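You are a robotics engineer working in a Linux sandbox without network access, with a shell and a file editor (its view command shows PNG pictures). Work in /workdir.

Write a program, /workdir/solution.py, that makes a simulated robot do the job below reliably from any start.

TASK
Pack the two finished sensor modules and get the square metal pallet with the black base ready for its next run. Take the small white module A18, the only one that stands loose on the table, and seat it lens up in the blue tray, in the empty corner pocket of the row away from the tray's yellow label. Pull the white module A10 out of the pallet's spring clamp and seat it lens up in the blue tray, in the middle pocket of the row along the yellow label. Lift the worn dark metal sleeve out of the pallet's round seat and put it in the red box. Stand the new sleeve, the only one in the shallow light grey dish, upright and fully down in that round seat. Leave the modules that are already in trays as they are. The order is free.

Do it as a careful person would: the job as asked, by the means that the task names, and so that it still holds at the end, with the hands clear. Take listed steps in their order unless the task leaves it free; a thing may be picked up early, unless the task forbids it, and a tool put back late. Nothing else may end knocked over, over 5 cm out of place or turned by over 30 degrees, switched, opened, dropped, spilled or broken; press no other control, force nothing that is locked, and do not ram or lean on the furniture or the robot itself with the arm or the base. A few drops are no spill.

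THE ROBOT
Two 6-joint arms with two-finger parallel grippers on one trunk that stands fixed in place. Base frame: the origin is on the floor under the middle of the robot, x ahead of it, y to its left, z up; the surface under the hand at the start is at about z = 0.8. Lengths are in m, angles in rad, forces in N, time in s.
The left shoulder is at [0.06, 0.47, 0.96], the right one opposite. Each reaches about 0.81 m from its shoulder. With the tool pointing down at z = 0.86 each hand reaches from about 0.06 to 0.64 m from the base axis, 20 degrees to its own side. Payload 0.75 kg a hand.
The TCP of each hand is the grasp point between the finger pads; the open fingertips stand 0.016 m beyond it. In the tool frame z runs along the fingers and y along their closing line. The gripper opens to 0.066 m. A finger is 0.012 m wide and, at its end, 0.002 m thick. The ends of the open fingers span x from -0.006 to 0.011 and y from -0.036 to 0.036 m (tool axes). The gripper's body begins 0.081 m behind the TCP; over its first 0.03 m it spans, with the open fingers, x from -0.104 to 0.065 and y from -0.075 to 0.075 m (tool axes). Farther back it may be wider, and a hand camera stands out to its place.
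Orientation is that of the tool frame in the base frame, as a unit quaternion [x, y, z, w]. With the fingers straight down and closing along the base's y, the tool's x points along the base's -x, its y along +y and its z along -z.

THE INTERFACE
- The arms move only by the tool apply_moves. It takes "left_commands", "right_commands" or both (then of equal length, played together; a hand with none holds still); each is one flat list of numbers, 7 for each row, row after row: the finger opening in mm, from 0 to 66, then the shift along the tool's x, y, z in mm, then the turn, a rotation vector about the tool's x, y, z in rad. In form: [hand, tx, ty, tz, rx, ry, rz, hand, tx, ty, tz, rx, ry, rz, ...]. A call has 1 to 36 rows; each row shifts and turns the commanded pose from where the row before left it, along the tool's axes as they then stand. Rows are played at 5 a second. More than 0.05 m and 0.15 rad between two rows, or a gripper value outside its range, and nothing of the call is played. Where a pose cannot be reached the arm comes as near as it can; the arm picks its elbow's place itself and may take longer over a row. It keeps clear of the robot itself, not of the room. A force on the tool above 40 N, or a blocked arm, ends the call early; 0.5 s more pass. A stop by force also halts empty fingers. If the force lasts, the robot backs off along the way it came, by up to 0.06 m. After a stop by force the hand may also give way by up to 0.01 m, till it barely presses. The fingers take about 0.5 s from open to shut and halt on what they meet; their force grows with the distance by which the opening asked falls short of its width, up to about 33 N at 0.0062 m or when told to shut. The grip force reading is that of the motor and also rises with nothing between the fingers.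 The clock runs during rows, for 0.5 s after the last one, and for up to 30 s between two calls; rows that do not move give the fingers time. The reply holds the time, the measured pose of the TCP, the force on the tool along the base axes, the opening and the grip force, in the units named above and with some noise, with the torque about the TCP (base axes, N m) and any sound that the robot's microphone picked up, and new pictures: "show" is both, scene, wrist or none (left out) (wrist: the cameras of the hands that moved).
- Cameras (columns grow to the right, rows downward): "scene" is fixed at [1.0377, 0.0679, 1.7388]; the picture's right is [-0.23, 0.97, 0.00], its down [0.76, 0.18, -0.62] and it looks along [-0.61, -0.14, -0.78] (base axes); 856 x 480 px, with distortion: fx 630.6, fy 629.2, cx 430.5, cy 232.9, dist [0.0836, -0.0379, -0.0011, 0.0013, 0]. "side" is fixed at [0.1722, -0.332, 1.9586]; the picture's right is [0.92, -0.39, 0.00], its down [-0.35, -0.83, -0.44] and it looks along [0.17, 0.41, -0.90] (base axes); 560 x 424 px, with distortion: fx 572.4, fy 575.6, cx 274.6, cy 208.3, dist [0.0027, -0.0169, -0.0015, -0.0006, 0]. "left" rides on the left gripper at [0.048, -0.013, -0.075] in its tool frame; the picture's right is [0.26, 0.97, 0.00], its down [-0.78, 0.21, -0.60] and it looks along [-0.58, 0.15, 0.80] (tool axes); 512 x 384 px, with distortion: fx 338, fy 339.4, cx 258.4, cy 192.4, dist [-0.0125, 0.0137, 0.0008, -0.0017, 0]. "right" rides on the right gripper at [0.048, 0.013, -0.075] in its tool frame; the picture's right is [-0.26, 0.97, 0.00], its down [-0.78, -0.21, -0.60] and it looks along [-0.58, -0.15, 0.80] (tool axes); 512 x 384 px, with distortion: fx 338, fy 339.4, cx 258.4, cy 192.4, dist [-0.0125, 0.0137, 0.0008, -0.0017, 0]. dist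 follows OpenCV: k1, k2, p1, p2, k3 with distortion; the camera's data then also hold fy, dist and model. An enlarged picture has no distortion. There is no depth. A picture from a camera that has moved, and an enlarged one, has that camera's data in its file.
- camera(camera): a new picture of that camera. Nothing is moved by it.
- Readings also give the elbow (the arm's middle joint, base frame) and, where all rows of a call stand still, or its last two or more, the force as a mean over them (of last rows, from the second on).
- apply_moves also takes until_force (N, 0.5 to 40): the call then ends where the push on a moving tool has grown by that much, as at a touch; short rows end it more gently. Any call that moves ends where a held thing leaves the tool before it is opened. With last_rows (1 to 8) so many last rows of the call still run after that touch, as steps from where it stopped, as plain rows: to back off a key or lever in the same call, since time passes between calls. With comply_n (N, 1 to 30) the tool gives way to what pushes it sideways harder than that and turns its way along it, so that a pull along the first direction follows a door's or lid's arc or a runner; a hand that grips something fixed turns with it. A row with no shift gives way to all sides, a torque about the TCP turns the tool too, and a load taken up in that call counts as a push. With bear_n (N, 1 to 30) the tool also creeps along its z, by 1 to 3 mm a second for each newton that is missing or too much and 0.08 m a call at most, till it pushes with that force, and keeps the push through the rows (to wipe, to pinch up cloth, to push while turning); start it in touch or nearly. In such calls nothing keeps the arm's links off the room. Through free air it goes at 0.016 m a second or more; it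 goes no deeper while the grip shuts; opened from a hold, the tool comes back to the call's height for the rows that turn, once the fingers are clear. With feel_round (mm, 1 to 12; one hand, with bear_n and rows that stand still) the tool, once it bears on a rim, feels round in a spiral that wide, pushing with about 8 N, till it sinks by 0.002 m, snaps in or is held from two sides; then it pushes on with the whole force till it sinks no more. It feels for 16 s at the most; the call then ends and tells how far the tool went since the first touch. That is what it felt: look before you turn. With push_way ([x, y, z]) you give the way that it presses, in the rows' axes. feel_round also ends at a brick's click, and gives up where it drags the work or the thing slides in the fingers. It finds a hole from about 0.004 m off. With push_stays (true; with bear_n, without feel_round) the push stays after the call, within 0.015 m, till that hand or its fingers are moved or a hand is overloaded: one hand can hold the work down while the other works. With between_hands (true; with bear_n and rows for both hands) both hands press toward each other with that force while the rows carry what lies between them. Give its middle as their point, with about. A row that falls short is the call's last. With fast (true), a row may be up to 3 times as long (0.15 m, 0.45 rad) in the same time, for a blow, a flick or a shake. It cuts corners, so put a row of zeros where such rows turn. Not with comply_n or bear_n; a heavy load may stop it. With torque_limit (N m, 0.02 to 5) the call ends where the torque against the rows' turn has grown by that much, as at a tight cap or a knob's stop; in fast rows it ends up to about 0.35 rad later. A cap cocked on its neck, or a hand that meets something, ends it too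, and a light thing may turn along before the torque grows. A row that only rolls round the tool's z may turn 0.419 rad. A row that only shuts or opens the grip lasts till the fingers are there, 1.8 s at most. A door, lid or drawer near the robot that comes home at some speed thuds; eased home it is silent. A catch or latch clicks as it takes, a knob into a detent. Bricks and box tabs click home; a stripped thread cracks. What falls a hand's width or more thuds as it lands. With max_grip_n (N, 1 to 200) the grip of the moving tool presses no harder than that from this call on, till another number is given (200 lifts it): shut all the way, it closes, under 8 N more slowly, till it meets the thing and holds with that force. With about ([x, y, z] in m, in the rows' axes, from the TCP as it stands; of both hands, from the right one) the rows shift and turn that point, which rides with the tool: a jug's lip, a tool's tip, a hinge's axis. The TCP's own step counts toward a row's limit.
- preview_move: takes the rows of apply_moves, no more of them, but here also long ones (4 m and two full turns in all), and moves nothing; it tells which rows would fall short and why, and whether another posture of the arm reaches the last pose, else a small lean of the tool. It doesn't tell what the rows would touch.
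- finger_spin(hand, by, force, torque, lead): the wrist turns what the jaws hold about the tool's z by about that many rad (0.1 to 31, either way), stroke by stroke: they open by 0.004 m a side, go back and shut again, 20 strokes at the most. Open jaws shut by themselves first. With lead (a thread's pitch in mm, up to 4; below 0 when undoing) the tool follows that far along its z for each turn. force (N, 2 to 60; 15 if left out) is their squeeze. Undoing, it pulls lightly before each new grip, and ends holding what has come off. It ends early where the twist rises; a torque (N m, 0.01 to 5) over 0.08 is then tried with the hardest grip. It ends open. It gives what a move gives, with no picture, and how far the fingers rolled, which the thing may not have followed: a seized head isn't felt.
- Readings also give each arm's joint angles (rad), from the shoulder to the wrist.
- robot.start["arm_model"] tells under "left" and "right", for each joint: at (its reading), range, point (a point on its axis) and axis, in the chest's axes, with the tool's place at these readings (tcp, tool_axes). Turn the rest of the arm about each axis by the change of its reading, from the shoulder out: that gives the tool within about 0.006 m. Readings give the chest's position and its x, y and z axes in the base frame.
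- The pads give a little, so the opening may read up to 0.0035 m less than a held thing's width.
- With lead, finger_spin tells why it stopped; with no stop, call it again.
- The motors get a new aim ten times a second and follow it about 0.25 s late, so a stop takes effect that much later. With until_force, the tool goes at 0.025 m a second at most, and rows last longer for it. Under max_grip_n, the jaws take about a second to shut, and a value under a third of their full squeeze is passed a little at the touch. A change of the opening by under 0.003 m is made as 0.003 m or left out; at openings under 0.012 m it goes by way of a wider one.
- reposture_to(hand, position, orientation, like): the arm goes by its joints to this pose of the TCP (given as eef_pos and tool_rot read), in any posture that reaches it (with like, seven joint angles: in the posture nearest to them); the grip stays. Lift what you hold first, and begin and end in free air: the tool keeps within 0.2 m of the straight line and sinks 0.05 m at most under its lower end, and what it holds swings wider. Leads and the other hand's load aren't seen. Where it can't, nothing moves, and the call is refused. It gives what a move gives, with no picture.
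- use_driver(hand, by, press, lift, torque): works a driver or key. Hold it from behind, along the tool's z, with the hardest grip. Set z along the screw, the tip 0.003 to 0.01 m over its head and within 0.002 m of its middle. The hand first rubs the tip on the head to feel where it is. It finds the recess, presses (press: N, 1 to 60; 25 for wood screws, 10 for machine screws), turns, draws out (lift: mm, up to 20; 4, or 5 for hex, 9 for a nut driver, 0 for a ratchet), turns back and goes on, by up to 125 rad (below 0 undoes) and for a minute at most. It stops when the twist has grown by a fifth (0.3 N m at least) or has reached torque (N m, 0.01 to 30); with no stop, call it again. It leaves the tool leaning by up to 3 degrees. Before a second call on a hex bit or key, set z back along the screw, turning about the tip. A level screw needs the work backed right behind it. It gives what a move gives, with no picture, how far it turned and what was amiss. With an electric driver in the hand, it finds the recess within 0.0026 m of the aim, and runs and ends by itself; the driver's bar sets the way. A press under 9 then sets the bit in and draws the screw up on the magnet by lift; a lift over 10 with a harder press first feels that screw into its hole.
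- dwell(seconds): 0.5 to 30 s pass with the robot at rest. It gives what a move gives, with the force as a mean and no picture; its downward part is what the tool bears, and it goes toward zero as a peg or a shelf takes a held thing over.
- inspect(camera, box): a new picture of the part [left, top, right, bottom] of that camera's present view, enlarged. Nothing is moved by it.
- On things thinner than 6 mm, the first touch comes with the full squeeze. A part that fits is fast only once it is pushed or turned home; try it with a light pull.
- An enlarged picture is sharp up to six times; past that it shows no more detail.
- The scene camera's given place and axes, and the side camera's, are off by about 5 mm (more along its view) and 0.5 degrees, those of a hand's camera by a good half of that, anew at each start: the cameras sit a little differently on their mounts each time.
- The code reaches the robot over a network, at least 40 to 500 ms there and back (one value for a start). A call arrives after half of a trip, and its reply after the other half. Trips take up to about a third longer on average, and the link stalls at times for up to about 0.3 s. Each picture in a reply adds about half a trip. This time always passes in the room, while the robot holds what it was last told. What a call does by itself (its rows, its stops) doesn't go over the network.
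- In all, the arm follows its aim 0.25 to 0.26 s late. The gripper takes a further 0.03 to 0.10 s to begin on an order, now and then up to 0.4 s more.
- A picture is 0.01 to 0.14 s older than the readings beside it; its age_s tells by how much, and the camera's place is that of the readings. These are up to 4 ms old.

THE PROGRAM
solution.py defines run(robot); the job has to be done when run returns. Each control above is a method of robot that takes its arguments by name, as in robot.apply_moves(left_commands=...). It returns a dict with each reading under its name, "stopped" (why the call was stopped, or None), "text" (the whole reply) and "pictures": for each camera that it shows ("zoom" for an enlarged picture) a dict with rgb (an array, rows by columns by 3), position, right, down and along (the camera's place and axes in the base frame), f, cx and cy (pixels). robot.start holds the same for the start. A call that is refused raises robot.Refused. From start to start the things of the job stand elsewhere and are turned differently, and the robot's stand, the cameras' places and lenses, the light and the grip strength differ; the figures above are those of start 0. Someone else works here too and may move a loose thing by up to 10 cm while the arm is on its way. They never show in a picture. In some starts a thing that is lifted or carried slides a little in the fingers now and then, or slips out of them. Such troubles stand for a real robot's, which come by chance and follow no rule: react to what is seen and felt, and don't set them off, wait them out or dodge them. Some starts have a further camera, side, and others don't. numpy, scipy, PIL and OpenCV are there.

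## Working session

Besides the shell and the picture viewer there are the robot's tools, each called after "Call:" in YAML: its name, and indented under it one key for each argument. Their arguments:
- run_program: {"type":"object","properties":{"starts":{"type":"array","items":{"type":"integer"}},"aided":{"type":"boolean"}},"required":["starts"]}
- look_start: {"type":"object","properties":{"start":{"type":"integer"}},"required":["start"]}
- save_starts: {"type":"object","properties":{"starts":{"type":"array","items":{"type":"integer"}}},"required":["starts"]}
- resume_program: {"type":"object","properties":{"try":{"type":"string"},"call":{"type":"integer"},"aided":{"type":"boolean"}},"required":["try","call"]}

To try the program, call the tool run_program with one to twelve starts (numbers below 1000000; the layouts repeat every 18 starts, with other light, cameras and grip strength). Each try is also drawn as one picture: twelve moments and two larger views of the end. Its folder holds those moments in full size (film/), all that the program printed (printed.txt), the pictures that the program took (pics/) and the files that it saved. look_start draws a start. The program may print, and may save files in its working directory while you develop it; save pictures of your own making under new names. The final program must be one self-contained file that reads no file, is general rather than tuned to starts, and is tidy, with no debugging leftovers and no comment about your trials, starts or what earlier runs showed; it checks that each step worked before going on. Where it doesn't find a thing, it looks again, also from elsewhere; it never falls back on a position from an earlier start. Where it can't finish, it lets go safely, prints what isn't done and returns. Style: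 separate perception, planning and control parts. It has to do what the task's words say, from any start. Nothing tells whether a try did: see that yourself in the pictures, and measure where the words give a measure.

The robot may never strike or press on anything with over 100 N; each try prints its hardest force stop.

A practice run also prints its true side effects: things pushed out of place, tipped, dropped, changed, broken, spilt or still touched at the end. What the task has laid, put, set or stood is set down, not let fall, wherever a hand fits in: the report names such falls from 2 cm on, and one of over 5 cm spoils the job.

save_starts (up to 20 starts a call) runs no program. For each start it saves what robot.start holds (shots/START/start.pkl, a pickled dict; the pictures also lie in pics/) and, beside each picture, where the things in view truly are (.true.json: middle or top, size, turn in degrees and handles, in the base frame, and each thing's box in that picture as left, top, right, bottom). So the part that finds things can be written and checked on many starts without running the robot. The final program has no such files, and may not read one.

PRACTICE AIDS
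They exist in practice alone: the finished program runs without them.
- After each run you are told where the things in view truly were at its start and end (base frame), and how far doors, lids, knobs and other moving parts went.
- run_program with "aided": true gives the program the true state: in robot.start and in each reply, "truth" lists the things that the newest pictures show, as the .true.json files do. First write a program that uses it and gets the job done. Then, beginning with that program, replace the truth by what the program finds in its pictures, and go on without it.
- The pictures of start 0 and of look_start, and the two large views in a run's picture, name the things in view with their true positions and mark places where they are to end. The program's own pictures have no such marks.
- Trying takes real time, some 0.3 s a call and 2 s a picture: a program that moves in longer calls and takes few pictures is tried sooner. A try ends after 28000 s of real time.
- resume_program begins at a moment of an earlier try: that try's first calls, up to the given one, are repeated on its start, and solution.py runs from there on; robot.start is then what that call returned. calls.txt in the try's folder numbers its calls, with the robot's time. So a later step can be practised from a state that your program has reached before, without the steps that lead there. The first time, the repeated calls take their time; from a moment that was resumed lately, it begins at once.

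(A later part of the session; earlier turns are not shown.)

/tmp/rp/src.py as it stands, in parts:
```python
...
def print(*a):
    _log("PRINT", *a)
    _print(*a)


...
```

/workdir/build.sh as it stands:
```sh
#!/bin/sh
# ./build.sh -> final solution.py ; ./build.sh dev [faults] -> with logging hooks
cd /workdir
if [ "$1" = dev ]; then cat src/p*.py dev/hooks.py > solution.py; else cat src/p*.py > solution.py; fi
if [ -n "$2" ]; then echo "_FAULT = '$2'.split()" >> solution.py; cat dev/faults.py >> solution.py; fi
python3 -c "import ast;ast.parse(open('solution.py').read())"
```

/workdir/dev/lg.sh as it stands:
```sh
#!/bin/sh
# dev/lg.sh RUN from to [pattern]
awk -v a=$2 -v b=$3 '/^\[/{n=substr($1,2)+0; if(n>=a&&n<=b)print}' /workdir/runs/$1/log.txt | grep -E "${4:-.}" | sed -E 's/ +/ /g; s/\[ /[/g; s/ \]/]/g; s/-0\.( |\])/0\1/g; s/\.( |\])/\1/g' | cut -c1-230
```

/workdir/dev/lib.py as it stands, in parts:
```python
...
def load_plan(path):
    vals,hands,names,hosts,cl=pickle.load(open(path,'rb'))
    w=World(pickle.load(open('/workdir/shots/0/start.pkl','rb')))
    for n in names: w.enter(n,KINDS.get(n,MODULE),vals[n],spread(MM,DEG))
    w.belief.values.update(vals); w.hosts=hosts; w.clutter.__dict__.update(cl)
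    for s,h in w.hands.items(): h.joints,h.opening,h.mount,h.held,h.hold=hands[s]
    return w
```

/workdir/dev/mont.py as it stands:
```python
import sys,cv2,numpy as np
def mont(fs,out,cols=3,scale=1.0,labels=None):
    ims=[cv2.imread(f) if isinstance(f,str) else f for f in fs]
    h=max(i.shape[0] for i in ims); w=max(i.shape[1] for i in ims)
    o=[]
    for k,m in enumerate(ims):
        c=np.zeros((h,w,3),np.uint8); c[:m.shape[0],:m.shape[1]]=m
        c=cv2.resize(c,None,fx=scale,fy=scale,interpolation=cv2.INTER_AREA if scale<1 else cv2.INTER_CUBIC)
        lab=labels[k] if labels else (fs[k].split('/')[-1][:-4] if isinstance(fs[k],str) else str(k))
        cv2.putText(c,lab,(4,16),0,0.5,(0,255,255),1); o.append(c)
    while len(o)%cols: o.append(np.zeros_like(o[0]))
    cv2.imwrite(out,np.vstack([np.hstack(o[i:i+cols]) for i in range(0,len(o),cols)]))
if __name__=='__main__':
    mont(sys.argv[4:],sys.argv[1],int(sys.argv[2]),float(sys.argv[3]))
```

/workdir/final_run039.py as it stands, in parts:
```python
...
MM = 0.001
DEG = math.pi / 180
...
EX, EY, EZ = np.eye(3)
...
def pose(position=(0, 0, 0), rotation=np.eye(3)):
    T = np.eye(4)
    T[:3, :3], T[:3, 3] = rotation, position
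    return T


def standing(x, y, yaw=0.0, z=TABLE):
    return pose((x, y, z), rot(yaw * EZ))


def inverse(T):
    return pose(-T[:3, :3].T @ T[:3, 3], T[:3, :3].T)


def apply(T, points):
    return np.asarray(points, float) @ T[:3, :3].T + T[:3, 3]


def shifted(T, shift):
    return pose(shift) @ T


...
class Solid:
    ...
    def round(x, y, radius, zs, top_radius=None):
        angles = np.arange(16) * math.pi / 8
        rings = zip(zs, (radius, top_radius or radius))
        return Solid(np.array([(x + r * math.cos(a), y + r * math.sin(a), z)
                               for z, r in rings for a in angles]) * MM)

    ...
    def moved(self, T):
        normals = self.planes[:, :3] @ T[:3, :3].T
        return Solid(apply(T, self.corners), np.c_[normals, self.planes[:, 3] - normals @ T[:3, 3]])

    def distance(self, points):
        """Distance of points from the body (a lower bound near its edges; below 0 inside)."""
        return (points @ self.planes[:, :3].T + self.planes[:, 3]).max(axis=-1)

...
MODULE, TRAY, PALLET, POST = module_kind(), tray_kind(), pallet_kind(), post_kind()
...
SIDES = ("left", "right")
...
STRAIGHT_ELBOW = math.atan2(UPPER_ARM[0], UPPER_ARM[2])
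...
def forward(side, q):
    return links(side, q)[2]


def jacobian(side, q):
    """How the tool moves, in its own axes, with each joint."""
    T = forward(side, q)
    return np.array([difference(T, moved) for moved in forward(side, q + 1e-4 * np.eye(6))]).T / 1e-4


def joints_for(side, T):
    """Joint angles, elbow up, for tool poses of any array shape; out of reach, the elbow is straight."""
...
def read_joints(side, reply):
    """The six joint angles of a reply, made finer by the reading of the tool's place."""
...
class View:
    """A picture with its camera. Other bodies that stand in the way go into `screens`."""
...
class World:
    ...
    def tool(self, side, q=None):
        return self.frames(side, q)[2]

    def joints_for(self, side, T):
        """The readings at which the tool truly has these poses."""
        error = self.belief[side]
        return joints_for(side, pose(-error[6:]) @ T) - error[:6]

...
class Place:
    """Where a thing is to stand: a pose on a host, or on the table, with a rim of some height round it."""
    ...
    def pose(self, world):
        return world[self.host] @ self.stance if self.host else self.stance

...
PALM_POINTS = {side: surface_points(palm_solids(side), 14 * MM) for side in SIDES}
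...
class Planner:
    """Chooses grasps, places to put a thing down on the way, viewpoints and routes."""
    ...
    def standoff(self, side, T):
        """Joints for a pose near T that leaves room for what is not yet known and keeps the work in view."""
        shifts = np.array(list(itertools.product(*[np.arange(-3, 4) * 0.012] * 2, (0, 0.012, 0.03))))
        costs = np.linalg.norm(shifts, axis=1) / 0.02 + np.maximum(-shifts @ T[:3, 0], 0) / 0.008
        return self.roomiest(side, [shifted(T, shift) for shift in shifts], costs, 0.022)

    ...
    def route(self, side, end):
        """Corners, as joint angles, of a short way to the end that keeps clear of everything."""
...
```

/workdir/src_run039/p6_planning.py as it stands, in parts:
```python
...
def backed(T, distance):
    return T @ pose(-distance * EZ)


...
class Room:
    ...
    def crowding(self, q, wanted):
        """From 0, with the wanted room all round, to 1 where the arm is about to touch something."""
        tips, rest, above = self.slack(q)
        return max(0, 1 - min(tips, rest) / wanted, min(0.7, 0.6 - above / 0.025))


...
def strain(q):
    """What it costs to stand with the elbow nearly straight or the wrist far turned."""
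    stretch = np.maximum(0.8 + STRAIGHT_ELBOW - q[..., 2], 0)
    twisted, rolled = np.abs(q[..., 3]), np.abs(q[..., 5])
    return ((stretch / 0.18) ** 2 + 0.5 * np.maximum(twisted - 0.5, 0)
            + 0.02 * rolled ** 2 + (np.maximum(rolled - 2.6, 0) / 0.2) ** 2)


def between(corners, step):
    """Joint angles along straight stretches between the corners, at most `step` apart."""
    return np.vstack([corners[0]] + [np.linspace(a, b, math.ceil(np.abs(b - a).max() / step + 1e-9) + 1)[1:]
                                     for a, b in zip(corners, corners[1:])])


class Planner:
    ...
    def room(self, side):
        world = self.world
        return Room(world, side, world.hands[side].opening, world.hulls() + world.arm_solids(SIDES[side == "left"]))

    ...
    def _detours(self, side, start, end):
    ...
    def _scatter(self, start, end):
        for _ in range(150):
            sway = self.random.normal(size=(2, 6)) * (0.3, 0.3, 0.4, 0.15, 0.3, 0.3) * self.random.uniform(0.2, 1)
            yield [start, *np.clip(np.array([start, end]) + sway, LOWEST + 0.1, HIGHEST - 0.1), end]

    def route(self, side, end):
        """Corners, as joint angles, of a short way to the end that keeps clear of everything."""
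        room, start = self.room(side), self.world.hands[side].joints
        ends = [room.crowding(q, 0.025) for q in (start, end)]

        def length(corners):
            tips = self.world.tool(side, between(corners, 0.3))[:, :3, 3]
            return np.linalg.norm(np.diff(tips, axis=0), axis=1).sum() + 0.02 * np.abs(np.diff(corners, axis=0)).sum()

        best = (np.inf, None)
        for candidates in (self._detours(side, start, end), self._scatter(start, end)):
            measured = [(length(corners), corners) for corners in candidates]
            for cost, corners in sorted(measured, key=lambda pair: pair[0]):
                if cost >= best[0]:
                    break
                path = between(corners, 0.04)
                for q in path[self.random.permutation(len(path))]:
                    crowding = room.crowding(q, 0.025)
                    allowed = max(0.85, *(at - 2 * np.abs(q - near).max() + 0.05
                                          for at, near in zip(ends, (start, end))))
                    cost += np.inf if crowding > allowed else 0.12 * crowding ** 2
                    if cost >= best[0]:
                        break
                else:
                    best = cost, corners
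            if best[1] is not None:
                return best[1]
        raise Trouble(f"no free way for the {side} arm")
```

```bash
cd /workdir && ./build.sh dev && cat dev/replay.py | head -40
```

```text
# python3 dev/replay.py RUN [old]: replays recorded replies through the current (or that run's) code; overlays in /tmp/rp
import sys,os,pickle,glob,shutil,cv2
run_dir='/workdir/runs/'+sys.argv[1]
shutil.rmtree('/tmp/rp',ignore_errors=True); os.makedirs('/tmp/rp'); os.environ['DRAW']='/tmp/rp'
src=open(run_dir+'/solution.py').read() if len(sys.argv)>2 else ''.join(open(f).read() for f in sorted(glob.glob('/workdir/src/p*.py'))+['/workdir/dev/hooks.py'])
open('/tmp/rp/src.py','w').write(src)
G={}; exec(compile(src,'/tmp/rp/src.py','exec'),G)
REC=pickle.load(open(run_dir+'/rec.pkl','rb'))
def fat(rep): return dict(rep,pictures={k:dict(c,rgb=cv2.imdecode(c['rgb'],1)) for k,c in rep['pictures'].items()})
class End(BaseException): pass
class Fake:
    class Refused(Exception): pass
    def __init__(s): s.start=fat(REC[0][2]); s.i=0
    def __getattr__(s,name):
        def call(**kw):
            s.i+=1
            if s.i>=len(REC) or REC[s.i][0]!=name: raise End(f'diverged at {s.i}')
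            return fat(REC[s.i][2])
        return call
G['run'](Fake())
```

Call:
run_program:
  starts: [244,239,241]

```text
start 244: the program ran to its end; ended at 432 s after 122 calls; force stops 0; side effects: none; picture: runs/042_start244/film.png
truly, at the start (base frame, m): sensor module middle [0.564, 0.072, 0.814], turned 140.0 degrees; blue module tray back right pocket top [0.441, -0.124, 0.805], turned -90.0 degrees; sensor module middle [0.374, 0.126, 0.872], turned -90.0 degrees; blue module tray front middle pocket top [0.387, -0.07, 0.805], turned -90.0 degrees; worn lens sleeve middle [0.425, 0.142, 0.858], turned -90.0 degrees; red reject box middle [0.312, 0.386, 0.817], turned 145.0 degrees; lens sleeve middle [0.599, 0.185, 0.815], turned -90.0 degrees; round pallet seat top [0.425, 0.142, 0.847], turned -90.0 degrees; nest jaw middle [0.384, 0.095, 0.852], slid to 0.0004 (shut 0.0, open 0.006); workpiece pallet middle [0.404, 0.13, 0.835], turned -90.0 degrees; blue module tray middle [0.414, -0.07, 0.807], turned -90.0 degrees; sensor module middle [0.441, -0.016, 0.819], turned -90.0 degrees; pressure knob middle [0.535, 0.37, 0.866], turned to 0.0 degrees (shut -90.0, open 45.0); sleeve dish middle [0.599, 0.185, 0.808], turned -86.0 degrees; air valve lever middle [0.535, 0.471, 0.865], turned to 0.0 degrees (shut 0.0, open 90.0); sensor module middle [0.601, -0.269, 0.819], turned -89.0 degrees
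truly, at the end (base frame, m): sensor module middle [0.441, -0.128, 0.819], turned -90.0 degrees; blue module tray back right pocket top [0.441, -0.128, 0.805], turned -90.0 degrees; sensor module middle [0.387, -0.073, 0.819], turned -90.0 degrees; blue module tray front middle pocket top [0.387, -0.074, 0.805], turned -90.0 degrees; worn lens sleeve middle [0.309, 0.385, 0.815], turned -63.0 degrees; red reject box middle [0.312, 0.386, 0.817], turned 145.0 degrees; lens sleeve middle [0.424, 0.142, 0.858], turned -77.0 degrees; round pallet seat top [0.425, 0.142, 0.847], turned -90.0 degrees; trim dial middle [0.5, -0.468, 0.849], turned to 0.0 degrees (shut -90.0, open 90.0); pressure knob middle [0.535, 0.37, 0.866], turned to 0.0 degrees (shut -90.0, open 45.0); air valve lever middle [0.535, 0.471, 0.865], turned to 0.0 degrees (shut 0.0, open 90.0); store button middle [0.492, -0.522, 0.843], slid to -0.0 (shut 0.0, open 0.003); workpiece pallet middle [0.404, 0.13, 0.835], turned -90.0 degrees; nest jaw middle [0.384, 0.095, 0.852], slid to -0.0 (shut 0.0, open 0.006); alcohol dispenser dish middle [0.515, 0.6, 0.863], slid to -0.0 (shut 0.0, open 0.005); alcohol dispenser middle [0.515, 0.6, 0.827], turned -90.0 degrees
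truly, parts that move: nest jaw slides from 0 (shut) to 6 (open) mm: 0.4 at the start, -0 to 0.6 on the way, -0 at the end; pressure knob turns from -90 (shut) to 45 (open) degrees: 0 at the start, 0 to 0 on the way, 0 at the end; air valve lever turns from 0 (shut) to 90 (open) degrees: 0 at the start, 0 to 0 on the way, 0 at the end; alcohol dispenser dish slides from 0 (shut) to 5 (open) mm: -0 at the start, -0 to -0 on the way, -0 at the end; tester hood turns from 0 (shut) to 105 (open) degrees: -0 at the start, -0 to -0 on the way, -0 at the end; trim dial turns from -90 (shut) to 90 (open) degrees: 0 at the start, 0 to 0 on the way, 0 at the end; store button slides from 0 (shut) to 3 (open) mm: -0 at the start, -0 to -0 on the way, -0 at the end; pallet stopper slides from 0 (shut) to 12 (open) mm: -0 at the start, -0 to -0 on the way, -0 at the end

start 239: the program ran to its end; ended at 440 s after 130 calls; force stops 0; side effects: none; picture: runs/042_start239/film.png
truly, at the start (base frame, m): sensor module middle [0.575, 0.077, 0.814], turned 3.0 degrees; blue module tray back right pocket top [0.425, -0.124, 0.805], turned -90.0 degrees; sensor module middle [0.358, 0.126, 0.872], turned -90.0 degrees; blue module tray front middle pocket top [0.371, -0.07, 0.805], turned -90.0 degrees; worn lens sleeve middle [0.409, 0.142, 0.858], turned -90.0 degrees; red reject box middle [0.312, 0.339, 0.817], turned -100.0 degrees; lens sleeve middle [0.583, 0.185, 0.815], turned -90.0 degrees; round pallet seat top [0.409, 0.142, 0.847], turned -90.0 degrees; nest jaw middle [0.368, 0.095, 0.852], slid to 0.0004 (shut 0.0, open 0.006); workpiece pallet middle [0.388, 0.13, 0.835], turned -90.0 degrees; blue module tray middle [0.398, -0.07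, 0.807], turned -90.0 degrees; sensor module middle [0.425, -0.016, 0.819], turned -90.0 degrees; pressure knob middle [0.535, 0.37, 0.866], turned to 0.0 degrees (shut -90.0, open 45.0); air valve lever middle [0.535, 0.471, 0.865], turned to 0.0 degrees (shut 0.0, open 90.0); sleeve dish middle [0.583, 0.185, 0.808], turned -86.0 degrees; sensor module middle [0.585, -0.269, 0.819], turned -88.0 degrees
truly, at the end (base frame, m): sensor module middle [0.424, -0.126, 0.819], turned 92.0 degrees; blue module tray back right pocket top [0.424, -0.125, 0.805], turned -90.0 degrees; sensor module middle [0.37, -0.071, 0.819], turned -91.0 degrees; blue module tray front middle pocket top [0.37, -0.07, 0.805], turned -90.0 degrees; worn lens sleeve middle [0.31, 0.34, 0.815], turned -126.0 degrees; red reject box middle [0.312, 0.339, 0.817], turned -100.0 degrees; lens sleeve middle [0.408, 0.143, 0.858], turned -90.0 degrees; round pallet seat top [0.409, 0.142, 0.847], turned -90.0 degrees; pressure knob middle [0.535, 0.37, 0.866], turned to 0.0 degrees (shut -90.0, open 45.0); trim dial middle [0.5, -0.468, 0.849], turned to 0.0 degrees (shut -90.0, open 90.0); air valve lever middle [0.535, 0.471, 0.865], turned to 0.0 degrees (shut 0.0, open 90.0); store button middle [0.492, -0.522, 0.843], slid to -0.0 (shut 0.0, open 0.003); workpiece pallet middle [0.388, 0.13, 0.835], turned -90.0 degrees; nest jaw middle [0.368, 0.095, 0.852], slid to -0.0 (shut 0.0, open 0.006); test button middle [0.492, -0.555, 0.843], slid to -0.0 (shut 0.0, open 0.003); alcohol dispenser dish middle [0.515, 0.6, 0.863], slid to -0.0 (shut 0.0, open 0.005)
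truly, parts that move: nest jaw slides from 0 (shut) to 6 (open) mm: 0.4 at the start, -0 to 0.6 on the way, -0 at the end; pressure knob turns from -90 (shut) to 45 (open) degrees: 0 at the start, 0 to 0 on the way, 0 at the end; air valve lever turns from 0 (shut) to 90 (open) degrees: 0 at the start, 0 to 0 on the way, 0 at the end; alcohol dispenser dish slides from 0 (shut) to 5 (open) mm: -0 at the start, -0 to -0 on the way, -0 at the end; trim dial turns from -90 (shut) to 90 (open) degrees: 0 at the start, 0 to 0 on the way, 0 at the end; store button slides from 0 (shut) to 3 (open) mm: -0 at the start, -0 to -0 on the way, -0 at the end; test button slides from 0 (shut) to 3 (open) mm: -0 at the start, -0 to -0 on the way, -0 at the end; right spares door turns from 0 (shut) to 110 (open) degrees: 0 at the start, 0 to 0 on the way, 0 at the end

start 241: the program ran to its end; ended at 473 s after 139 calls; force stops 0; side effects: none; picture: runs/042_start241/film.png
truly, at the start (base frame, m): sensor module middle [0.602, 0.033, 0.814], turned -109.0 degrees; blue module tray back right pocket top [0.522, -0.124, 0.805], turned -90.0 degrees; sensor module middle [0.455, 0.126, 0.872], turned -90.0 degrees; blue module tray front middle pocket top [0.468, -0.07, 0.805], turned -90.0 degrees; worn lens sleeve middle [0.506, 0.142, 0.858], turned -90.0 degrees; red reject box middle [0.379, 0.405, 0.817], turned 142.0 degrees; lens sleeve middle [0.68, 0.185, 0.815], turned -90.0 degrees; round pallet seat top [0.506, 0.142, 0.847], turned -90.0 degrees; blue module tray middle [0.495, -0.07, 0.807], turned -90.0 degrees; nest jaw middle [0.465, 0.095, 0.852], slid to 0.0004 (shut 0.0, open 0.006); sensor module middle [0.522, -0.016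, 0.819], turned -90.0 degrees; workpiece pallet middle [0.485, 0.13, 0.835], turned -90.0 degrees; sensor module middle [0.682, -0.269, 0.819], turned -89.0 degrees
truly, at the end (base frame, m): sensor module middle [0.522, -0.124, 0.819], turned 90.0 degrees; blue module tray back right pocket top [0.522, -0.124, 0.805], turned -90.0 degrees; sensor module middle [0.468, -0.069, 0.819], turned -90.0 degrees; blue module tray front middle pocket top [0.468, -0.07, 0.805], turned -90.0 degrees; worn lens sleeve middle [0.375, 0.405, 0.815], turned -68.0 degrees; red reject box middle [0.379, 0.405, 0.817], turned 142.0 degrees; lens sleeve middle [0.505, 0.142, 0.858], turned -72.0 degrees; round pallet seat top [0.506, 0.142, 0.847], turned -90.0 degrees; nest jaw middle [0.465, 0.095, 0.852], slid to -0.0 (shut 0.0, open 0.006); workpiece pallet middle [0.485, 0.13, 0.835], turned -90.0 degrees; trim dial middle [0.6, -0.468, 0.849], turned to 0.0 degrees (shut -90.0, open 90.0); pressure knob middle [0.635, 0.37, 0.866], turned to 0.0 degrees (shut -90.0, open 45.0); store button middle [0.592, -0.522, 0.843], slid to -0.0 (shut 0.0, open 0.003)
truly, parts that move: nest jaw slides from 0 (shut) to 6 (open) mm: 0.4 at the start, -0 to 0.6 on the way, -0 at the end; pressure knob turns from -90 (shut) to 45 (open) degrees: 0 at the start, 0 to 0 on the way, 0 at the end; trim dial turns from -90 (shut) to 90 (open) degrees: 0 at the start, 0 to 0 on the way, 0 at the end; air valve lever turns from 0 (shut) to 90 (open) degrees: 0 at the start, 0 to 0 on the way, 0 at the end; alcohol dispenser dish slides from 0 (shut) to 5 (open) mm: -0 at the start, -0 to -0 on the way, -0 at the end; right spares door turns from 0 (shut) to 110 (open) degrees: 0 at the start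, 0 to 0 on the way, 0 at the end; store button slides from 0 (shut) to 3 (open) mm: -0 at the start, -0 to -0 on the way, -0 at the end
A10 is not where it was
```

```bash
cd /workdir && cp final_run039.py solution.py; grep -E "SURVEY|PLAN|PRINT|post|search" runs/042_start244/log.txt | sed -E 's/ +/ /g' | cut -c1-260 | head -70; echo; grep -E "SURVEY|PLAN|PRINT" runs/042_start241/log.txt | cut -c1-260
```

```text
[7] search scene r113 [('0.57', 402, 147), ('0.22', 661, -88), ('0.16', 399, 168)]
[8] search scene r104 [('0.38', 407, -57), ('0.30', 620, -313), ('0.30', 408, -56)]
[9] search scene r68 [('0.56', 300, 386), ('0.31', 603, 197), ('0.31', 603, 197)]
[10] search scene r68 [('0.67', 597, 194), ('0.14', 772, 79), ('0.08', 763, -278)]
[11] search scene r135 [('0.56', 490, -147), ('0.56', 490, -147), ('0.46', 492, -142)]
[11] obs sc post sc 0.55 n 412 sh 1.00 sd 6.4 chi 2 inn [ 0.1 0.2 0.8 0.1 -0.2 0. ] 
[11] obs si post sc 0.50 n 160 sh 0.95 sd 2.3 chi 10 inn [ 7.9 0.9 -2. 0.5 -0.4 0.6] 
[11] obs le post sc 0.60 n 205 sh 0.55 sd 1.4 chi 1 inn [ 6.5 -2.2 -0.4 0. 0.1 0.2] 
[11] obs ri post sc 0.64 n 255 sh 0.68 sd 2.2 chi 35 inn [-0.3 5.5 -4.3 1.2 1.2 -0.1] 
[12] search scene r7 [('0.77', 596, 193), ('0.21', 601, 209), ('0.13', 553, 204)]
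[13] search scene r20 [('0.62', 559, 79), ('0.19', 558, 83), ('0.11', 555, 77)]
[14] SURVEY {'pallet': (400, 139, -1), 'tray': (408, -61, 0), 'box': (311, 394, 145), 'dish': (595, 193, 94), 'post': (489, -145, -1), 'A10': (370, 135, -91), 'worn': (421, 151, -1), 'new': (596, 193, 0), 'A18': (560, 80, 140), (1, 1): (436, -8, -90)} {(-1, -1
[14] PLAN worn left w 15 tilt 0 r 0.0 to box [310.8 394.3 803.3] yaw 10
[21] PLAN worn left w 14 tilt -0 r 0.0 to box [309.7 393.6 803.3] yaw 25
[27] PLAN A10 left w 34 tilt 0 r 0.0 to None [275. -5. 800.] yaw -120
[34] PLAN A10 left w 33 tilt 0 r 0.0 to None [275. -5. 800.] yaw -120
[43] PLAN A10 right w 22 tilt 0 r 0.0 to tray [381.7 -63.1 804.5] yaw -90
[52] PLAN A10 right w 21 tilt 0 r 0.0 to tray [381.1 -62.4 804.6] yaw -90
[58] PLAN A18 left w 22 tilt -20 r 0.0 to None [275. -95. 800.] yaw 120
[72] PLAN A18 left w 21 tilt -20 r 0.0 to None [275. -95. 800.] yaw 120
[81] PLAN A18 right w 34 tilt 20 r 0.0 to tray [ 434.5 -116.6 804. ] yaw -90
[90] PLAN A18 right w 33 tilt 20 r 0.0 to tray [ 435.7 -116.6 804.3] yaw -90
[100] PLAN new left w 15 tilt -15 r 0.0 to pallet [420.6 148.9 847. ] yaw 15
[108] PLAN new left w 14 tilt -15 r 0.0 to pallet [420.6 148.9 847. ] yaw 15
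[118] obs sc post sc 0.54 n 412 sh 1.00 sd 0.9 chi 5 inn [-0. -0.9 0.4 0. -0.1 0.1] 

[14] SURVEY {'pallet': (482, 126, -1), 'tray': (491, -73, 0), 'box': (378, 403, 142), 'dish': (677, 180, 94), 'post': (592, -158, 0), 'A10': (452, 123, -91), 'worn': (503, 138, -1), 'new': (678, 182, -3), 'A18': (599, 30, -110), (1, 1): (518, -19, -90)} {(-1, 
[14] PLAN worn left w 15 tilt -5 r 0.0 to box [378.5 403.1 803.2] yaw 7
[24] PLAN worn left w 14 tilt -5 r 0.0 to box [379.2 403.1 803.2] yaw 22
[31] PLAN A10 left w 34 tilt 0 r 0.0 to None [335.  25. 800.] yaw -120
[43] PLAN A10 left w 33 tilt 0 r 0.0 to None [335.  25. 800.] yaw -120
[52] PLAN A10 right w 22 tilt -10 r 0.0 to tray [464.  -73.3 804.1] yaw -91
[56] PRINT A10 is not where it was
[61] PLAN A10 right w 22 tilt -10 r 0.0 to tray [466.2 -71.  803.9] yaw -90
[71] PLAN A10 right w 21 tilt -10 r 0.0 to tray [466.8 -71.  804. ] yaw -90
[78] PLAN A18 right w 28 tilt -50 r 3.0 to None [ 335. -185.  800.] yaw 0
[87] PLAN A18 right w 21 tilt -50 r 0.0 to None [ 365. -185.  800.] yaw -30
[96] PLAN A18 right w 34 tilt 15 r 0.0 to tray [ 521.1 -125.2  804.1] yaw 90
[104] PLAN A18 right w 33 tilt 15 r 0.0 to tray [ 521.4 -126.8  804.2] yaw 91
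[111] PLAN new left w 15 tilt -30 r 0.0 to pallet [505.3 138.7 847.1] yaw -90
[124] PLAN new left w 14 tilt -30 r 0.0 to pallet [505.3 138.7 847.1] yaw 15
```

```bash
cd /workdir && cat > /tmp/gap.py <<'EOF'
import sys; sys.path.insert(0,'/workdir/dev')
from lib import *
def load(png):
    j=json.load(open(png[:-4]+'.json')); j['rgb']=cv2.imread(png)[...,::-1].copy()
    return j
print(open('/workdir/dev/gr1.py').read()[:600])
rep={'left_joint angles':[0.899,0.89,0,0.625,0.003,1.412,0.056],'left_eef_pos':[0.4404,-0.01,0.9237]}
q=read_joints('left',rep); print(q,'bend',q[2]-STRAIGHT_ELBOW)
T=forward('left',q)
post=standing(0.495,-0.150)
pts=apply(T,PALM_POINTS['left'])
for s in POST.hull: print('gap palm-post mm',round(1000*s.moved(post).distance(pts).min(),1))
F=np.array([-21.1,27.7,-5.8]); M=np.array([-0.25,-0.2,0.05])
J=jacobian('left',q); Jb=np.vstack([T[:3,:3]@J[:3],T[:3,:3]@J[3:]])
print('joint torques from the reading',Jb.T@np.r_[F,M])
for name,p in (('block corner',apply(T,np.array([-115,23,-123])*MM)),('block corner',apply(T,np.array([-115,-23,-123])*MM))):
    print(name,p,'torque a push there would give',np.cross(p-T[:3,3],F))
EOF
python3 /tmp/gap.py; grep -E "move|bend" runs/042_start244/log.txt | sed -E 's/ +/ /g' | awk '/move/{m=$0} /bend/{print m, $2,$3}' | sed -n 40,75p | cut -c1-120
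```

```text
from lib import *
from PIL import Image
def load(f):
    d=json.load(open(f[:-4]+'.json')); d['rgb']=np.array(Image.open(f).convert('RGB')); return View(d)
def contrast(view,T):
    angles=np.arange(36)*math.pi/18
    ring=np.c_[28*np.cos(angles),22*np.sin(angles),np.zeros(36)]*MM
    top=np.array(list(itertools.product(np.linspace(-14,14,8),np.linspace(-8,8,5),[11])))*MM
    out=[]
    for pts in (ring,top):
        px,_=view.project(apply(T,pts)); ok=view.inside(px)
        out.append(sample(view.tones,px[ok]).mean(axis=1) if ok.any() else np.zeros(1))
    return np.percentile(out[0],50)-np.
[-0.9    0.89   0.625 -0.003  1.412 -0.056] bend 0.4295425891579384
gap palm-post mm 41.5
gap palm-post mm 41.5
gap palm-post mm 51.5
gap palm-post mm 178.8
gap palm-post mm 171.8
joint torques from the reading [ 0.461  4.497  7.887  0.145  6.723 -0.048]
block corner [ 0.517 -0.058  1.068] torque a push there would give [-3.715 -2.6    1.099]
block corner [ 0.482 -0.088  1.069] torque a push there would give [-3.557 -2.814 -0.498]
[64] move l t=245 rows 6 open 34.8 F [ 3.5 -4.3 1. ] bend 0.86
[65] move l t=248 rows 10 open 34.8 F [-21.4 15.6 -3.3] bend 0.76
[66] move l t=251 rows 7 open 34.8 F [ 1.7 -2.4 -3.1] bend 0.79
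[67] move l t=254 rows 10 open 34.8 F [-5.2 3.7 -1.3] bend 0.74
[68] move l t=257 rows 12 open 34.8 F [ 4.2 -3. -0.3] bend 0.75
[69] move l t=260 rows 11 open 34.8 F [-3.7 2. -1.8] bend 0.75
[70] move l t=263 rows 8 open 34.8 F [-7.6 6.2 -0.7] bend 0.71
[72] move l t=268 rows 12 open 20.8 F [ 22.5 -17.1 0.4] bend 0.67
[73] move l t=276 rows 25 open 20.8 F [ 2.1 -4.8 1.6] bend 0.87
[74] move l t=279 rows 9 open 20.8 F [ 1.7 -1.3 1.4] bend 0.90
[75] move l t=282 rows 9 open 20.8 F [ 0.4 0.7 -1.2] bend 0.91
[76] move l t=284 rows 7 open 20.8 F [0.3 0.2 0.1] bend 0.91
[77] move l t=286 rows 8 open 20.8 F [-3.2 8.8 0.2] bend 0.91
[78] move l t=288 rows 8 open 20.8 F [-3. 7.2 2.6] bend 0.91
[79] move l t=290 rows 7 open 20.8 F [-0.7 3.6 -1.2] bend 0.92
[81] move l t=295 rows 12 open 29.8 F [ 1.3 -0.3 -4.3] bend 0.99
[82] move l t=304 rows 32 open 29.8 F [ 3.8 -3.1 4.9] bend 1.68
[84] move r t=313 rows 29 open 46.8 F [4.8 5.2 1.7] bend 1.08
[85] move r t=317 rows 11 open 46.8 F [ 0.2 -0.1 0.8] bend 0.99
[86] move r t=320 rows 10 open 46.8 F [4.8 8.3 2.2] bend 1.09
[87] move r t=323 rows 10 open 46.8 F [5.6 9.8 0.4] bend 1.17
[88] move r t=326 rows 8 open 46.8 F [ 5.8 8.4 -0.2] bend 1.22
[90] move r t=330 rows 12 open 32.8 F [-0.7 -1.4 -3.8] bend 1.19
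[92] move r t=342 rows 4 open 32.8 F [ 1.6 2.2 -3.1] bend 1.39
[93] move r t=346 rows 12 open 32.8 F [-1.4 -2.1 0.1] bend 1.42
[94] move r t=349 rows 7 open 32.8 F [ 1. 0.5 -0.1] bend 1.43
[95] move r t=351 rows 7 open 32.8 F [-7.7 -8.1 -0.9] bend 1.43
[96] move r t=354 rows 7 open 32.8 F [-0.1 0. -2.7] bend 1.43
[97] move r t=358 rows 10 open 32.8 F [3.8 4.5 1.3] bend 1.43
[98] move r t=361 rows 13 open 32.8 F [3.6 4.9 3.2] bend 1.43
[100] move r t=367 rows 11 open 41.9 F [ 5.3 6.5 -0.9] bend 1.45
[101] move r t=376 rows 36 open 41.9 F [ 3. -0.3 -1.4] bend 1.68
[103] move l t=383 rows 29 open 26.8 F [-0.7 0.8 0.1] bend 0.89
[104] move l t=387 rows 10 open 26.8 F [-3.6 1.6 -1.4] bend 0.83
[105] move l t=390 rows 10 open 26.8 F [14.8 -7.4 2. ] bend 0.80
[106] move l t=392 rows 8 open 26.8 F [ 3.4 -2.4 1.1] bend 0.78
```

```bash
cd /workdir; dev/lg.sh 042_start241 43 70 | grep -vE "bend" | cut -c1-190
```

```text
[43] move l t=157 rows 12 open 33.0 F [-1.4 1 -4]
[43] held A10 still 0.57 slid 0.59 [0 -0.1 -0.2 -0.8 0.1 0] 
[43] PLAN A10 left w 33 tilt 0 r 0.0 to None [335 25 800] yaw -120
[44] move l t=162 rows 16 open 33.0 F [1.2 -1.9 -0.1]
[44] held A10 still 0.54 slid 0.55 [0 -0.1 -0.2 -0.8 0 0] 
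[44] obs le tray sc 0.59 n 296 sh 0.66 sd 3.9 chi 3 inn [0.2 0.5 -2.7 0.8 0.2 -0.6] 
[45] move l t=165 rows 9 open 33.0 F [-1.4 2.4 0.5]
[45] held A10 still 0.55 slid 0.56 [0 0 -0.1 -0.2 0.1 0] 
[45] obs le tray sc 0.57 n 200 sh 0.47 sd 1.4 chi 2 inn [-0.5 -0.1 0.5 0 -0.2 -0.3] 
[45] STEER 1 miss [-1.6 0.4 -1.2]
[46] move l t=168 rows 9 open 33.0 F [-3.7 4.7 -2.2]
[47] move l t=170 rows 8 open 33.0 F [-1.1 1.8 -0.1]
[48] move l t=173 rows 9 open 33.0 F [-3.5 4.7 1.5]
[49] move l t=175 rows 8 open 33.0 F [-5.5 8 2.4]
[50] move l t=177 rows 7 open 33.0 F [5 -6.4 -0.2]
[50] held A10 still 0.56 slid 0.56 [0 0.1 -0.2 -0.2 0 -0.1] 
[51] move l t=179 rows 2 open 42.0 F [-2.4 3.8 -0.3]
[51] LETGO A10 settled 0.57 askew 0.57 [0 -0.1 -0.6 -0.6 -0.1 0] [0 0 -0.9 -0.8 -0.2 -0.1] 
[52] move l t=183 rows 12 open 42.0 F [6.1 -10.9 -1.4]
[52] obs le A10 sc 0.51 n 196 sh 1.00 sd 3.1 chi 0 inn [0.4 -0.3 0.1 0.1 0 0.1] 
[52] PUT A10 [0.2 2.4 0 0 0 -0.2] play [-0.7 -19.9 -1.5 0 -1.8 -0.7 1.5 20.3 4.2 1.2 2.2 1.8 -48.2 16.3] err [-1.1 0.8 -0.6 -1 -1.1 0.8] [0.6 5 4.7]
[52] PLAN A10 right w 22 tilt -10 r 0.0 to tray [464 -73.3 804.1] yaw -91
[53] move l t=191 rows 31 open 42.0 F [3.7 -1 2.4]
[54] move r t=192 rows 2 open 35.0 F [2.8 3.7 4.7]
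[54] doubt right A10 6.3
[54] doubt right A10 6.3
[55] move r t=198 rows 28 open 35.0 F [-8.2 -15.2 -4]
[55] obs ri pallet sc 0.44 n 491 sh 0.68 sd 14.7 chi 2 inn [2.7 2.6 -5.7 -0.2 -0.2 0.3] 
[55] obs ri A10 sc 0.40 n 196 sh 1.00 sd 2.0 chi 10 inn [5.6 -1.3 1.1 0.1 -0.1 -0.5] 
[56] move r t=202 rows 10 open 35.0 F [-4.7 -11.7 -1.7]
[56] obs ri A10 sc -0.06 n 227 sh 1.00 sd 1.5 chi 0 inn [0 0 0 0 0 0] UNSEEN
[56] obs ri A10 sc -0.06 n 227 sh 1.00 sd 6.8 chi 0 inn [0 0 0 0 0 0] UNSEEN
[56] PRINT A10 is not where it was
[57] move r t=206 rows 11 open 35.0 F [2 2.9 -2.8]
[58] move r t=212 rows 28 open 35.0 F [0.4 0.9 -3.7]
[59] obs sc pallet sc 0.47 n 700 sh 1.00 sd 1.2 chi 3 inn [-0.6 0 0.2 -0.2 -0.3 0] 
[59] obs sc box sc 0.56 n 134 sh 1.00 sd 1.1 chi 1 inn [-0.8 0.2 -0.4 -0.1 0 0.2] 
[59] obs sc dish sc 0.55 n 105 sh 1.00 sd 1.0 chi 4 inn [0.8 -0.9 -0.1 0.3 0 0] 
[59] obs sc post sc 0.59 n 432 sh 1.00 sd 0.9 chi 2 inn [-0.5 -0.3 0.2 -0.1 0 0.2] 
[59] obs sc tray sc 0.47 n 265 sh 0.99 sd 1.0 chi 3 inn [0.6 0.9 -0.2 0.1 0.1 0.3] 
[61] search scene r20 [('0.52', 365, -24), ('0.14', 362, -30), ('0.10', 360, -28)]
[61] obs sc A10 sc 0.52 n 295 sh 1.00 sd 10.1 chi 0 inn [-0.8 0.6 0 0 0 -0.1] 
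[61] PLAN A10 right w 22 tilt -10 r 0.0 to tray [466.2 -71 803.9] yaw -90
[62] move r t=218 rows 2 open 35.0 F [1.9 0.9 -1.7]
[62] doubt right A10 11.6
[63] move r t=226 rows 36 open 35.0 F [-9.3 -11.6 -1.7]
[64] move r t=229 rows 10 open 35.0 F [4.4 4.1 3]
[64] obs ri tray sc 0.56 n 536 sh 0.78 sd 17.2 chi 2 inn [-7.7 -3.1 4.1 0.3 1.2 -0.5] 
[64] doubt right A10 1.9
[65] move r t=238 rows 36 open 35.0 F [-6.9 -12.4 0]
[66] move r t=239 rows 4 open 35.0 F [-0.6 0.5 -0.9]
[66] obs ri pallet sc 0.49 n 618 sh 0.85 sd 8.2 chi 3 inn [-0.1 -2.3 1.2 -0.5 -0.7 -0.3] 
[66] obs ri dish sc 0.35 n 78 sh 0.59 sd 1.8 chi 7 inn [1.9 0.9 0.7 -0.7 -0.3 0.2] 
[66] obs ri tray sc 0.57 n 267 sh 0.36 sd 1.6 chi 4 inn [2.2 1.7 -0.6 0.2 0 -0.3] 
[66] obs ri A10 sc 0.45 n 192 sh 1.00 sd 0.9 chi 5 inn [-1.8 -0.2 0.1 0 0 -0.5] 
[67] move r t=243 rows 10 open 35.0 F [2.5 3 0.9]
[67] obs ri A10 sc 0.50 n 227 sh 1.00 sd 1.4 chi 1 inn [-0.6 0.5 -0.6 0.1 0.1 0] 
[67] STEER 1 miss [-0.3 0.3 1.4]
[68] move r t=246 rows 10 open 35.0 F [1.7 0.3 -0.7]
[68] obs ri A10 sc 0.54 n 221 sh 1.00 sd 1.3 chi 0 inn [0 0.3 0 0 0 0] 
[68] STEER 1 miss [-0.8 -0.4 -1.3]
[69] move r t=249 rows 8 open 35.0 F [-4.7 -6.8 -1.5]
[69] obs ri A10 sc 0.48 n 216 sh 1.00 sd 1.0 chi 0 inn [0.3 0.2 -0.1 0 0 0] 
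[69] STEER 1 miss [-0.5 -0.3 0.6]
[70] move r t=250 rows 2 open 21.0 F [3.5 6.1 0.9]
[70] obs ri A10 sc 0.48 n 216 sh 1.00 sd 1.3 chi 0 inn [-0.6 -0.1 0.2 -0.1 0 0.2] 
[70] HOLD A10 n 188 mid [1.5 -0.1 12.2] axis [-10.1 -0.1 -56.4]
```

```bash
cd /workdir && cat > /tmp/rt.py <<'EOF'
import sys; sys.path.insert(0,'/workdir/dev')
from lib import *
import time
w=load_plan('/workdir/runs/042_start244/plan072.pkl'); p=Planner(w)
out=[]
for f in ('111','112'):
    d=json.load(open(f'/workdir/runs/040_start244/pics/{f}_left.json')); d['rgb']=np.zeros((384,512,3),np.uint8)
    T=View(d).pose@inverse(w.hands['left'].given_mount); q=joints_for('left',T); print(f,T[:3,3],q,q[2]-STRAIGHT_ELBOW)
w.hands['left'].joints=q
for yaw in (60,90,120,150):
    place=Place(None,standing(0.275,-0.095,yaw*DEG))
    T=shifted(place.pose(w),0.04*EZ)@inverse(w.hands['left'].hold)
    try:
        c=np.array(p.route('left',p.standoff('left',T))); print(yaw,'bends',c[:,2]-STRAIGHT_ELBOW,'z',w.tool('left',c)[:,2,3])
    except Trouble as e: print(yaw,e)
EOF
python3 /tmp/rt.py; ls runs/040_start244/pics | grep -E "^1(0[5-9]|1[0-6]).*png" | tr '\n' ' '
```

```text
111 [0.51  0.041 0.823] [-0.759  1.003  0.743 -0.011  1.184 -0.022] 0.5474420886972428
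112 [0.51  0.041 0.855] [-0.758  0.976  0.69  -0.009  1.269 -0.022] 0.4938617753438357
60 bends [0.494 0.394 0.666 0.733] z [0.853 0.888 0.898 0.863]
90 bends [0.494 0.593 0.839] z [0.853 0.892 0.863]
120 bends [0.494 0.61  0.869] z [0.853 0.893 0.863]
150 bends [0.494 0.35  0.536 0.726] z [0.853 0.914 0.92  0.863]
105_left.png 106_left.png 108_left.png 109_left.png 110_left.png 111_left.png 112_left.png 113_left.png 115_left.png 116_left.png 
```

```bash
cd /workdir && cat dev/ed.py && python3 - <<'EOF'
p='/workdir/src/p6_planning.py'
s=open(p).read()
old='''        def length(corners):
            tips = self.world.tool(side, between(corners, 0.3))[:, :3, 3]
            return np.linalg.norm(np.diff(tips, axis=0), axis=1).sum() + 0.02 * np.abs(np.diff(corners, axis=0)).sum()

        best = (np.inf, None)
        for candidates in (self._detours(side, start, end), self._scatter(start, end)):
            measured = [(length(corners), corners) for corners in candidates]
'''
new='''        def effort(corners):
            tips = self.world.tool(side, between(corners, 0.3))[:, :3, 3]
            return (np.linalg.norm(np.diff(tips, axis=0), axis=1).sum() + 0.02 * np.abs(np.diff(corners, axis=0)).sum()
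                    + 0.04 * strain(np.array(corners)).max())

        best = (np.inf, None)
        for candidates in (self._detours(side, start, end), self._scatter(start, end)):
            measured = [(effort(corners), corners) for corners in candidates]
'''
assert old in s
s=s.replace(old,new)
old='''"""Corners, as joint angles, of a short way to the end that keeps clear of everything."""'''
new='''"""Corners, as joint angles, of a short and easy way to the end that keeps clear of everything."""'''
assert old in s
s=s.replace(old,new)
open(p,'w').write(s)
EOF
python3 /tmp/rt.py; ls runs/*/plan*.pkl | wc -l; ls -d runs/03[5-9]* runs/042* | head -60 | tr '\n' ' '
```

```text
def sub(f,a,b,n=1):
    f='/workdir/src/'+f if not f.startswith(('/','dev')) else f
    s=open(f).read(); assert s.count(a)>=1,(f,a); assert n==0 or s.count(a)==1,('many',f,a); open(f,'w').write(s.replace(a,b))
def span(f,a,b,new):
    "replace from the start of a up to (not including) b; b None = to the end"
    f='/workdir/src/'+f if not f.startswith(('/','dev')) else f
    s=open(f).read(); i=s.index(a); j=len(s) if b is None else s.index(b,i+1); open(f,'w').write(s[:i]+new+s[j:])
111 [0.51  0.041 0.823] [-0.759  1.003  0.743 -0.011  1.184 -0.022] 0.5474420886972428
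112 [0.51  0.041 0.855] [-0.758  0.976  0.69  -0.009  1.269 -0.022] 0.4938617753438357
60 bends [0.494 0.487 0.733] z [0.853 1.016 0.863]
90 bends [0.494 0.593 0.839] z [0.853 0.892 0.863]
120 bends [0.494 0.61  0.869] z [0.853 0.893 0.863]
150 bends [0.494 0.741 0.726] z [0.853 0.957 0.863]
2014
runs/035_start20 runs/035_start21 runs/035_start24 runs/036_start0 runs/036_start1 runs/036_start3 runs/036_start4 runs/036_start5 runs/036_start8 runs/037_start216 runs/038_start216 runs/039_start224 runs/039_start225 runs/039_start226 runs/039_start227 runs/039_start228 runs/039_start229 runs/039_start230 runs/039_start231 runs/039_start232 runs/039_start233 runs/039_start234 runs/039_start235 runs/042_start239 runs/042_start241 runs/042_start244 
```

```bash
cd /workdir && cat > /tmp/rt2.py <<'EOF'
import sys; sys.path.insert(0,'/workdir/dev')
import lib
from lib import *
from multiprocessing import Pool
import textwrap,re
src=open('/workdir/src_run039/p6_planning.py').read()
G=dict(lib.__dict__); exec(textwrap.dedent(src[src.index('    def route(self'):]),G); old=G['route']
def one(pair):
    a,b=pair
    w=load_plan(a); nxt=pickle.load(open(b,'rb'))[1]; res=[]
    for side in SIDES:
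        h=w.hands[side]
        if not h.held or np.abs(nxt[side][0]-h.joints).max()<0.2: continue
        p=Planner(w); room=p.room(side); end=nxt[side][0]
        end=w.joints_for(side,backed(w.tool(side,end),-0.01))
        row=[]
        for f in (old,Planner.route):
            try: c=np.array(f(p,side,end))
            except Trouble: row+=[np.nan]*3; continue
            path=between(list(c),0.04); cr=np.array([room.crowding(q,0.025) for q in path])
            row+=[c[:,2].min()-STRAIGHT_ELBOW,cr[2:-2].max() if len(cr)>4 else 0,(cr**2).sum()]
        res.append(row+[min(h.joints[2],end[2])-STRAIGHT_ELBOW])
    return res
pairs=[]
for d in sorted(glob.glob('/workdir/runs/039_start*')+glob.glob('/workdir/runs/03[3-6]_start*')):
    fs=sorted(glob.glob(d+'/plan*.pkl')); pairs+=list(zip(fs,fs[1:]))
with Pool(os.cpu_count()) as P: R=np.array([r for x in P.map(one,pairs,4) for r in x])
print(len(R),'failed',np.isnan(R).sum(axis=0))
ch=R[np.abs(R[:,0]-R[:,3])>1e-6]
print('changed',len(ch)); print(ch[np.argsort(ch[:,0])][:25])
print('below 0.46:',(R[:,0]<0.46).sum(),(R[:,3]<0.46).sum(),'ends',(R[:,6]<0.46).sum(),'mean max crowd',np.nanmean(R[:,1]),np.nanmean(R[:,4]))
EOF
OMP_NUM_THREADS=1 OPENBLAS_NUM_THREADS=1 timeout 550 python3 /tmp/rt2.py
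```

```text
13 failed [1 1 1 1 1 1 0]
changed 0
[]
below 0.46: 0 0 ends 0 mean max crowd 0.09186863027843367 0.09186863027843367
```

```bash
cd /workdir && ls runs/*/plan*.pkl | cut -d/ -f2 | cut -d_ -f1 | uniq -c | tr '\n' ' '; sed -i "s#glob.glob('/workdir/runs/039_start\*')+glob.glob('/workdir/runs/03\[3-6\]_start\*')#glob.glob('/workdir/runs/02[5-9]_start*')+glob.glob('/workdir/runs/03[0-6]_start*')+glob.glob('/workdir/runs/042_start*')#" /tmp/rt2.py; OMP_NUM_THREADS=1 OPENBLAS_NUM_THREADS=1 timeout 570 python3 /tmp/rt2.py
```

```text
     83 012     113 013     124 014     128 015     115 016     126 017      93 018      17 019     146 020     128 021      43 022     119 023      55 024      42 025     115 026     122 027     121 028     128 029     115 030      36 033       5 037       3 038      37 042 273 failed [1 1 1 3 3 3 0]
changed 3
[[0.563 0.571 1.795 0.675 0.26  0.417 0.675]
 [0.569 0.441 2.341 0.519 0.3   1.642 0.579]
 [0.632 0.237 0.698 0.715 0.44  1.049 0.715]]
below 0.46: 9 8 ends 7 mean max crowd 0.11971578606699124 0.11453102104328068
```

```bash
cd /workdir && ./build.sh && cp solution.py final_run043.py && rm -rf src_run043 && cp -r src src_run043 && awk 'length>120' solution.py | wc -l && diff final_run039.py solution.py
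```

```text
0
1759c1759
<         """Corners, as joint angles, of a short way to the end that keeps clear of everything."""
---
>         """Corners, as joint angles, of a short and easy way to the end that keeps clear of everything."""
1763c1763
<         def length(corners):
---
>         def effort(corners):
1765c1765,1766
<             return np.linalg.norm(np.diff(tips, axis=0), axis=1).sum() + 0.02 * np.abs(np.diff(corners, axis=0)).sum()
---
>             return (np.linalg.norm(np.diff(tips, axis=0), axis=1).sum() + 0.02 * np.abs(np.diff(corners, axis=0)).sum()
>                     + 0.04 * strain(np.array(corners)).max())
1769c1770
<             measured = [(length(corners), corners) for corners in candidates]
---
>             measured = [(effort(corners), corners) for corners in candidates]
```

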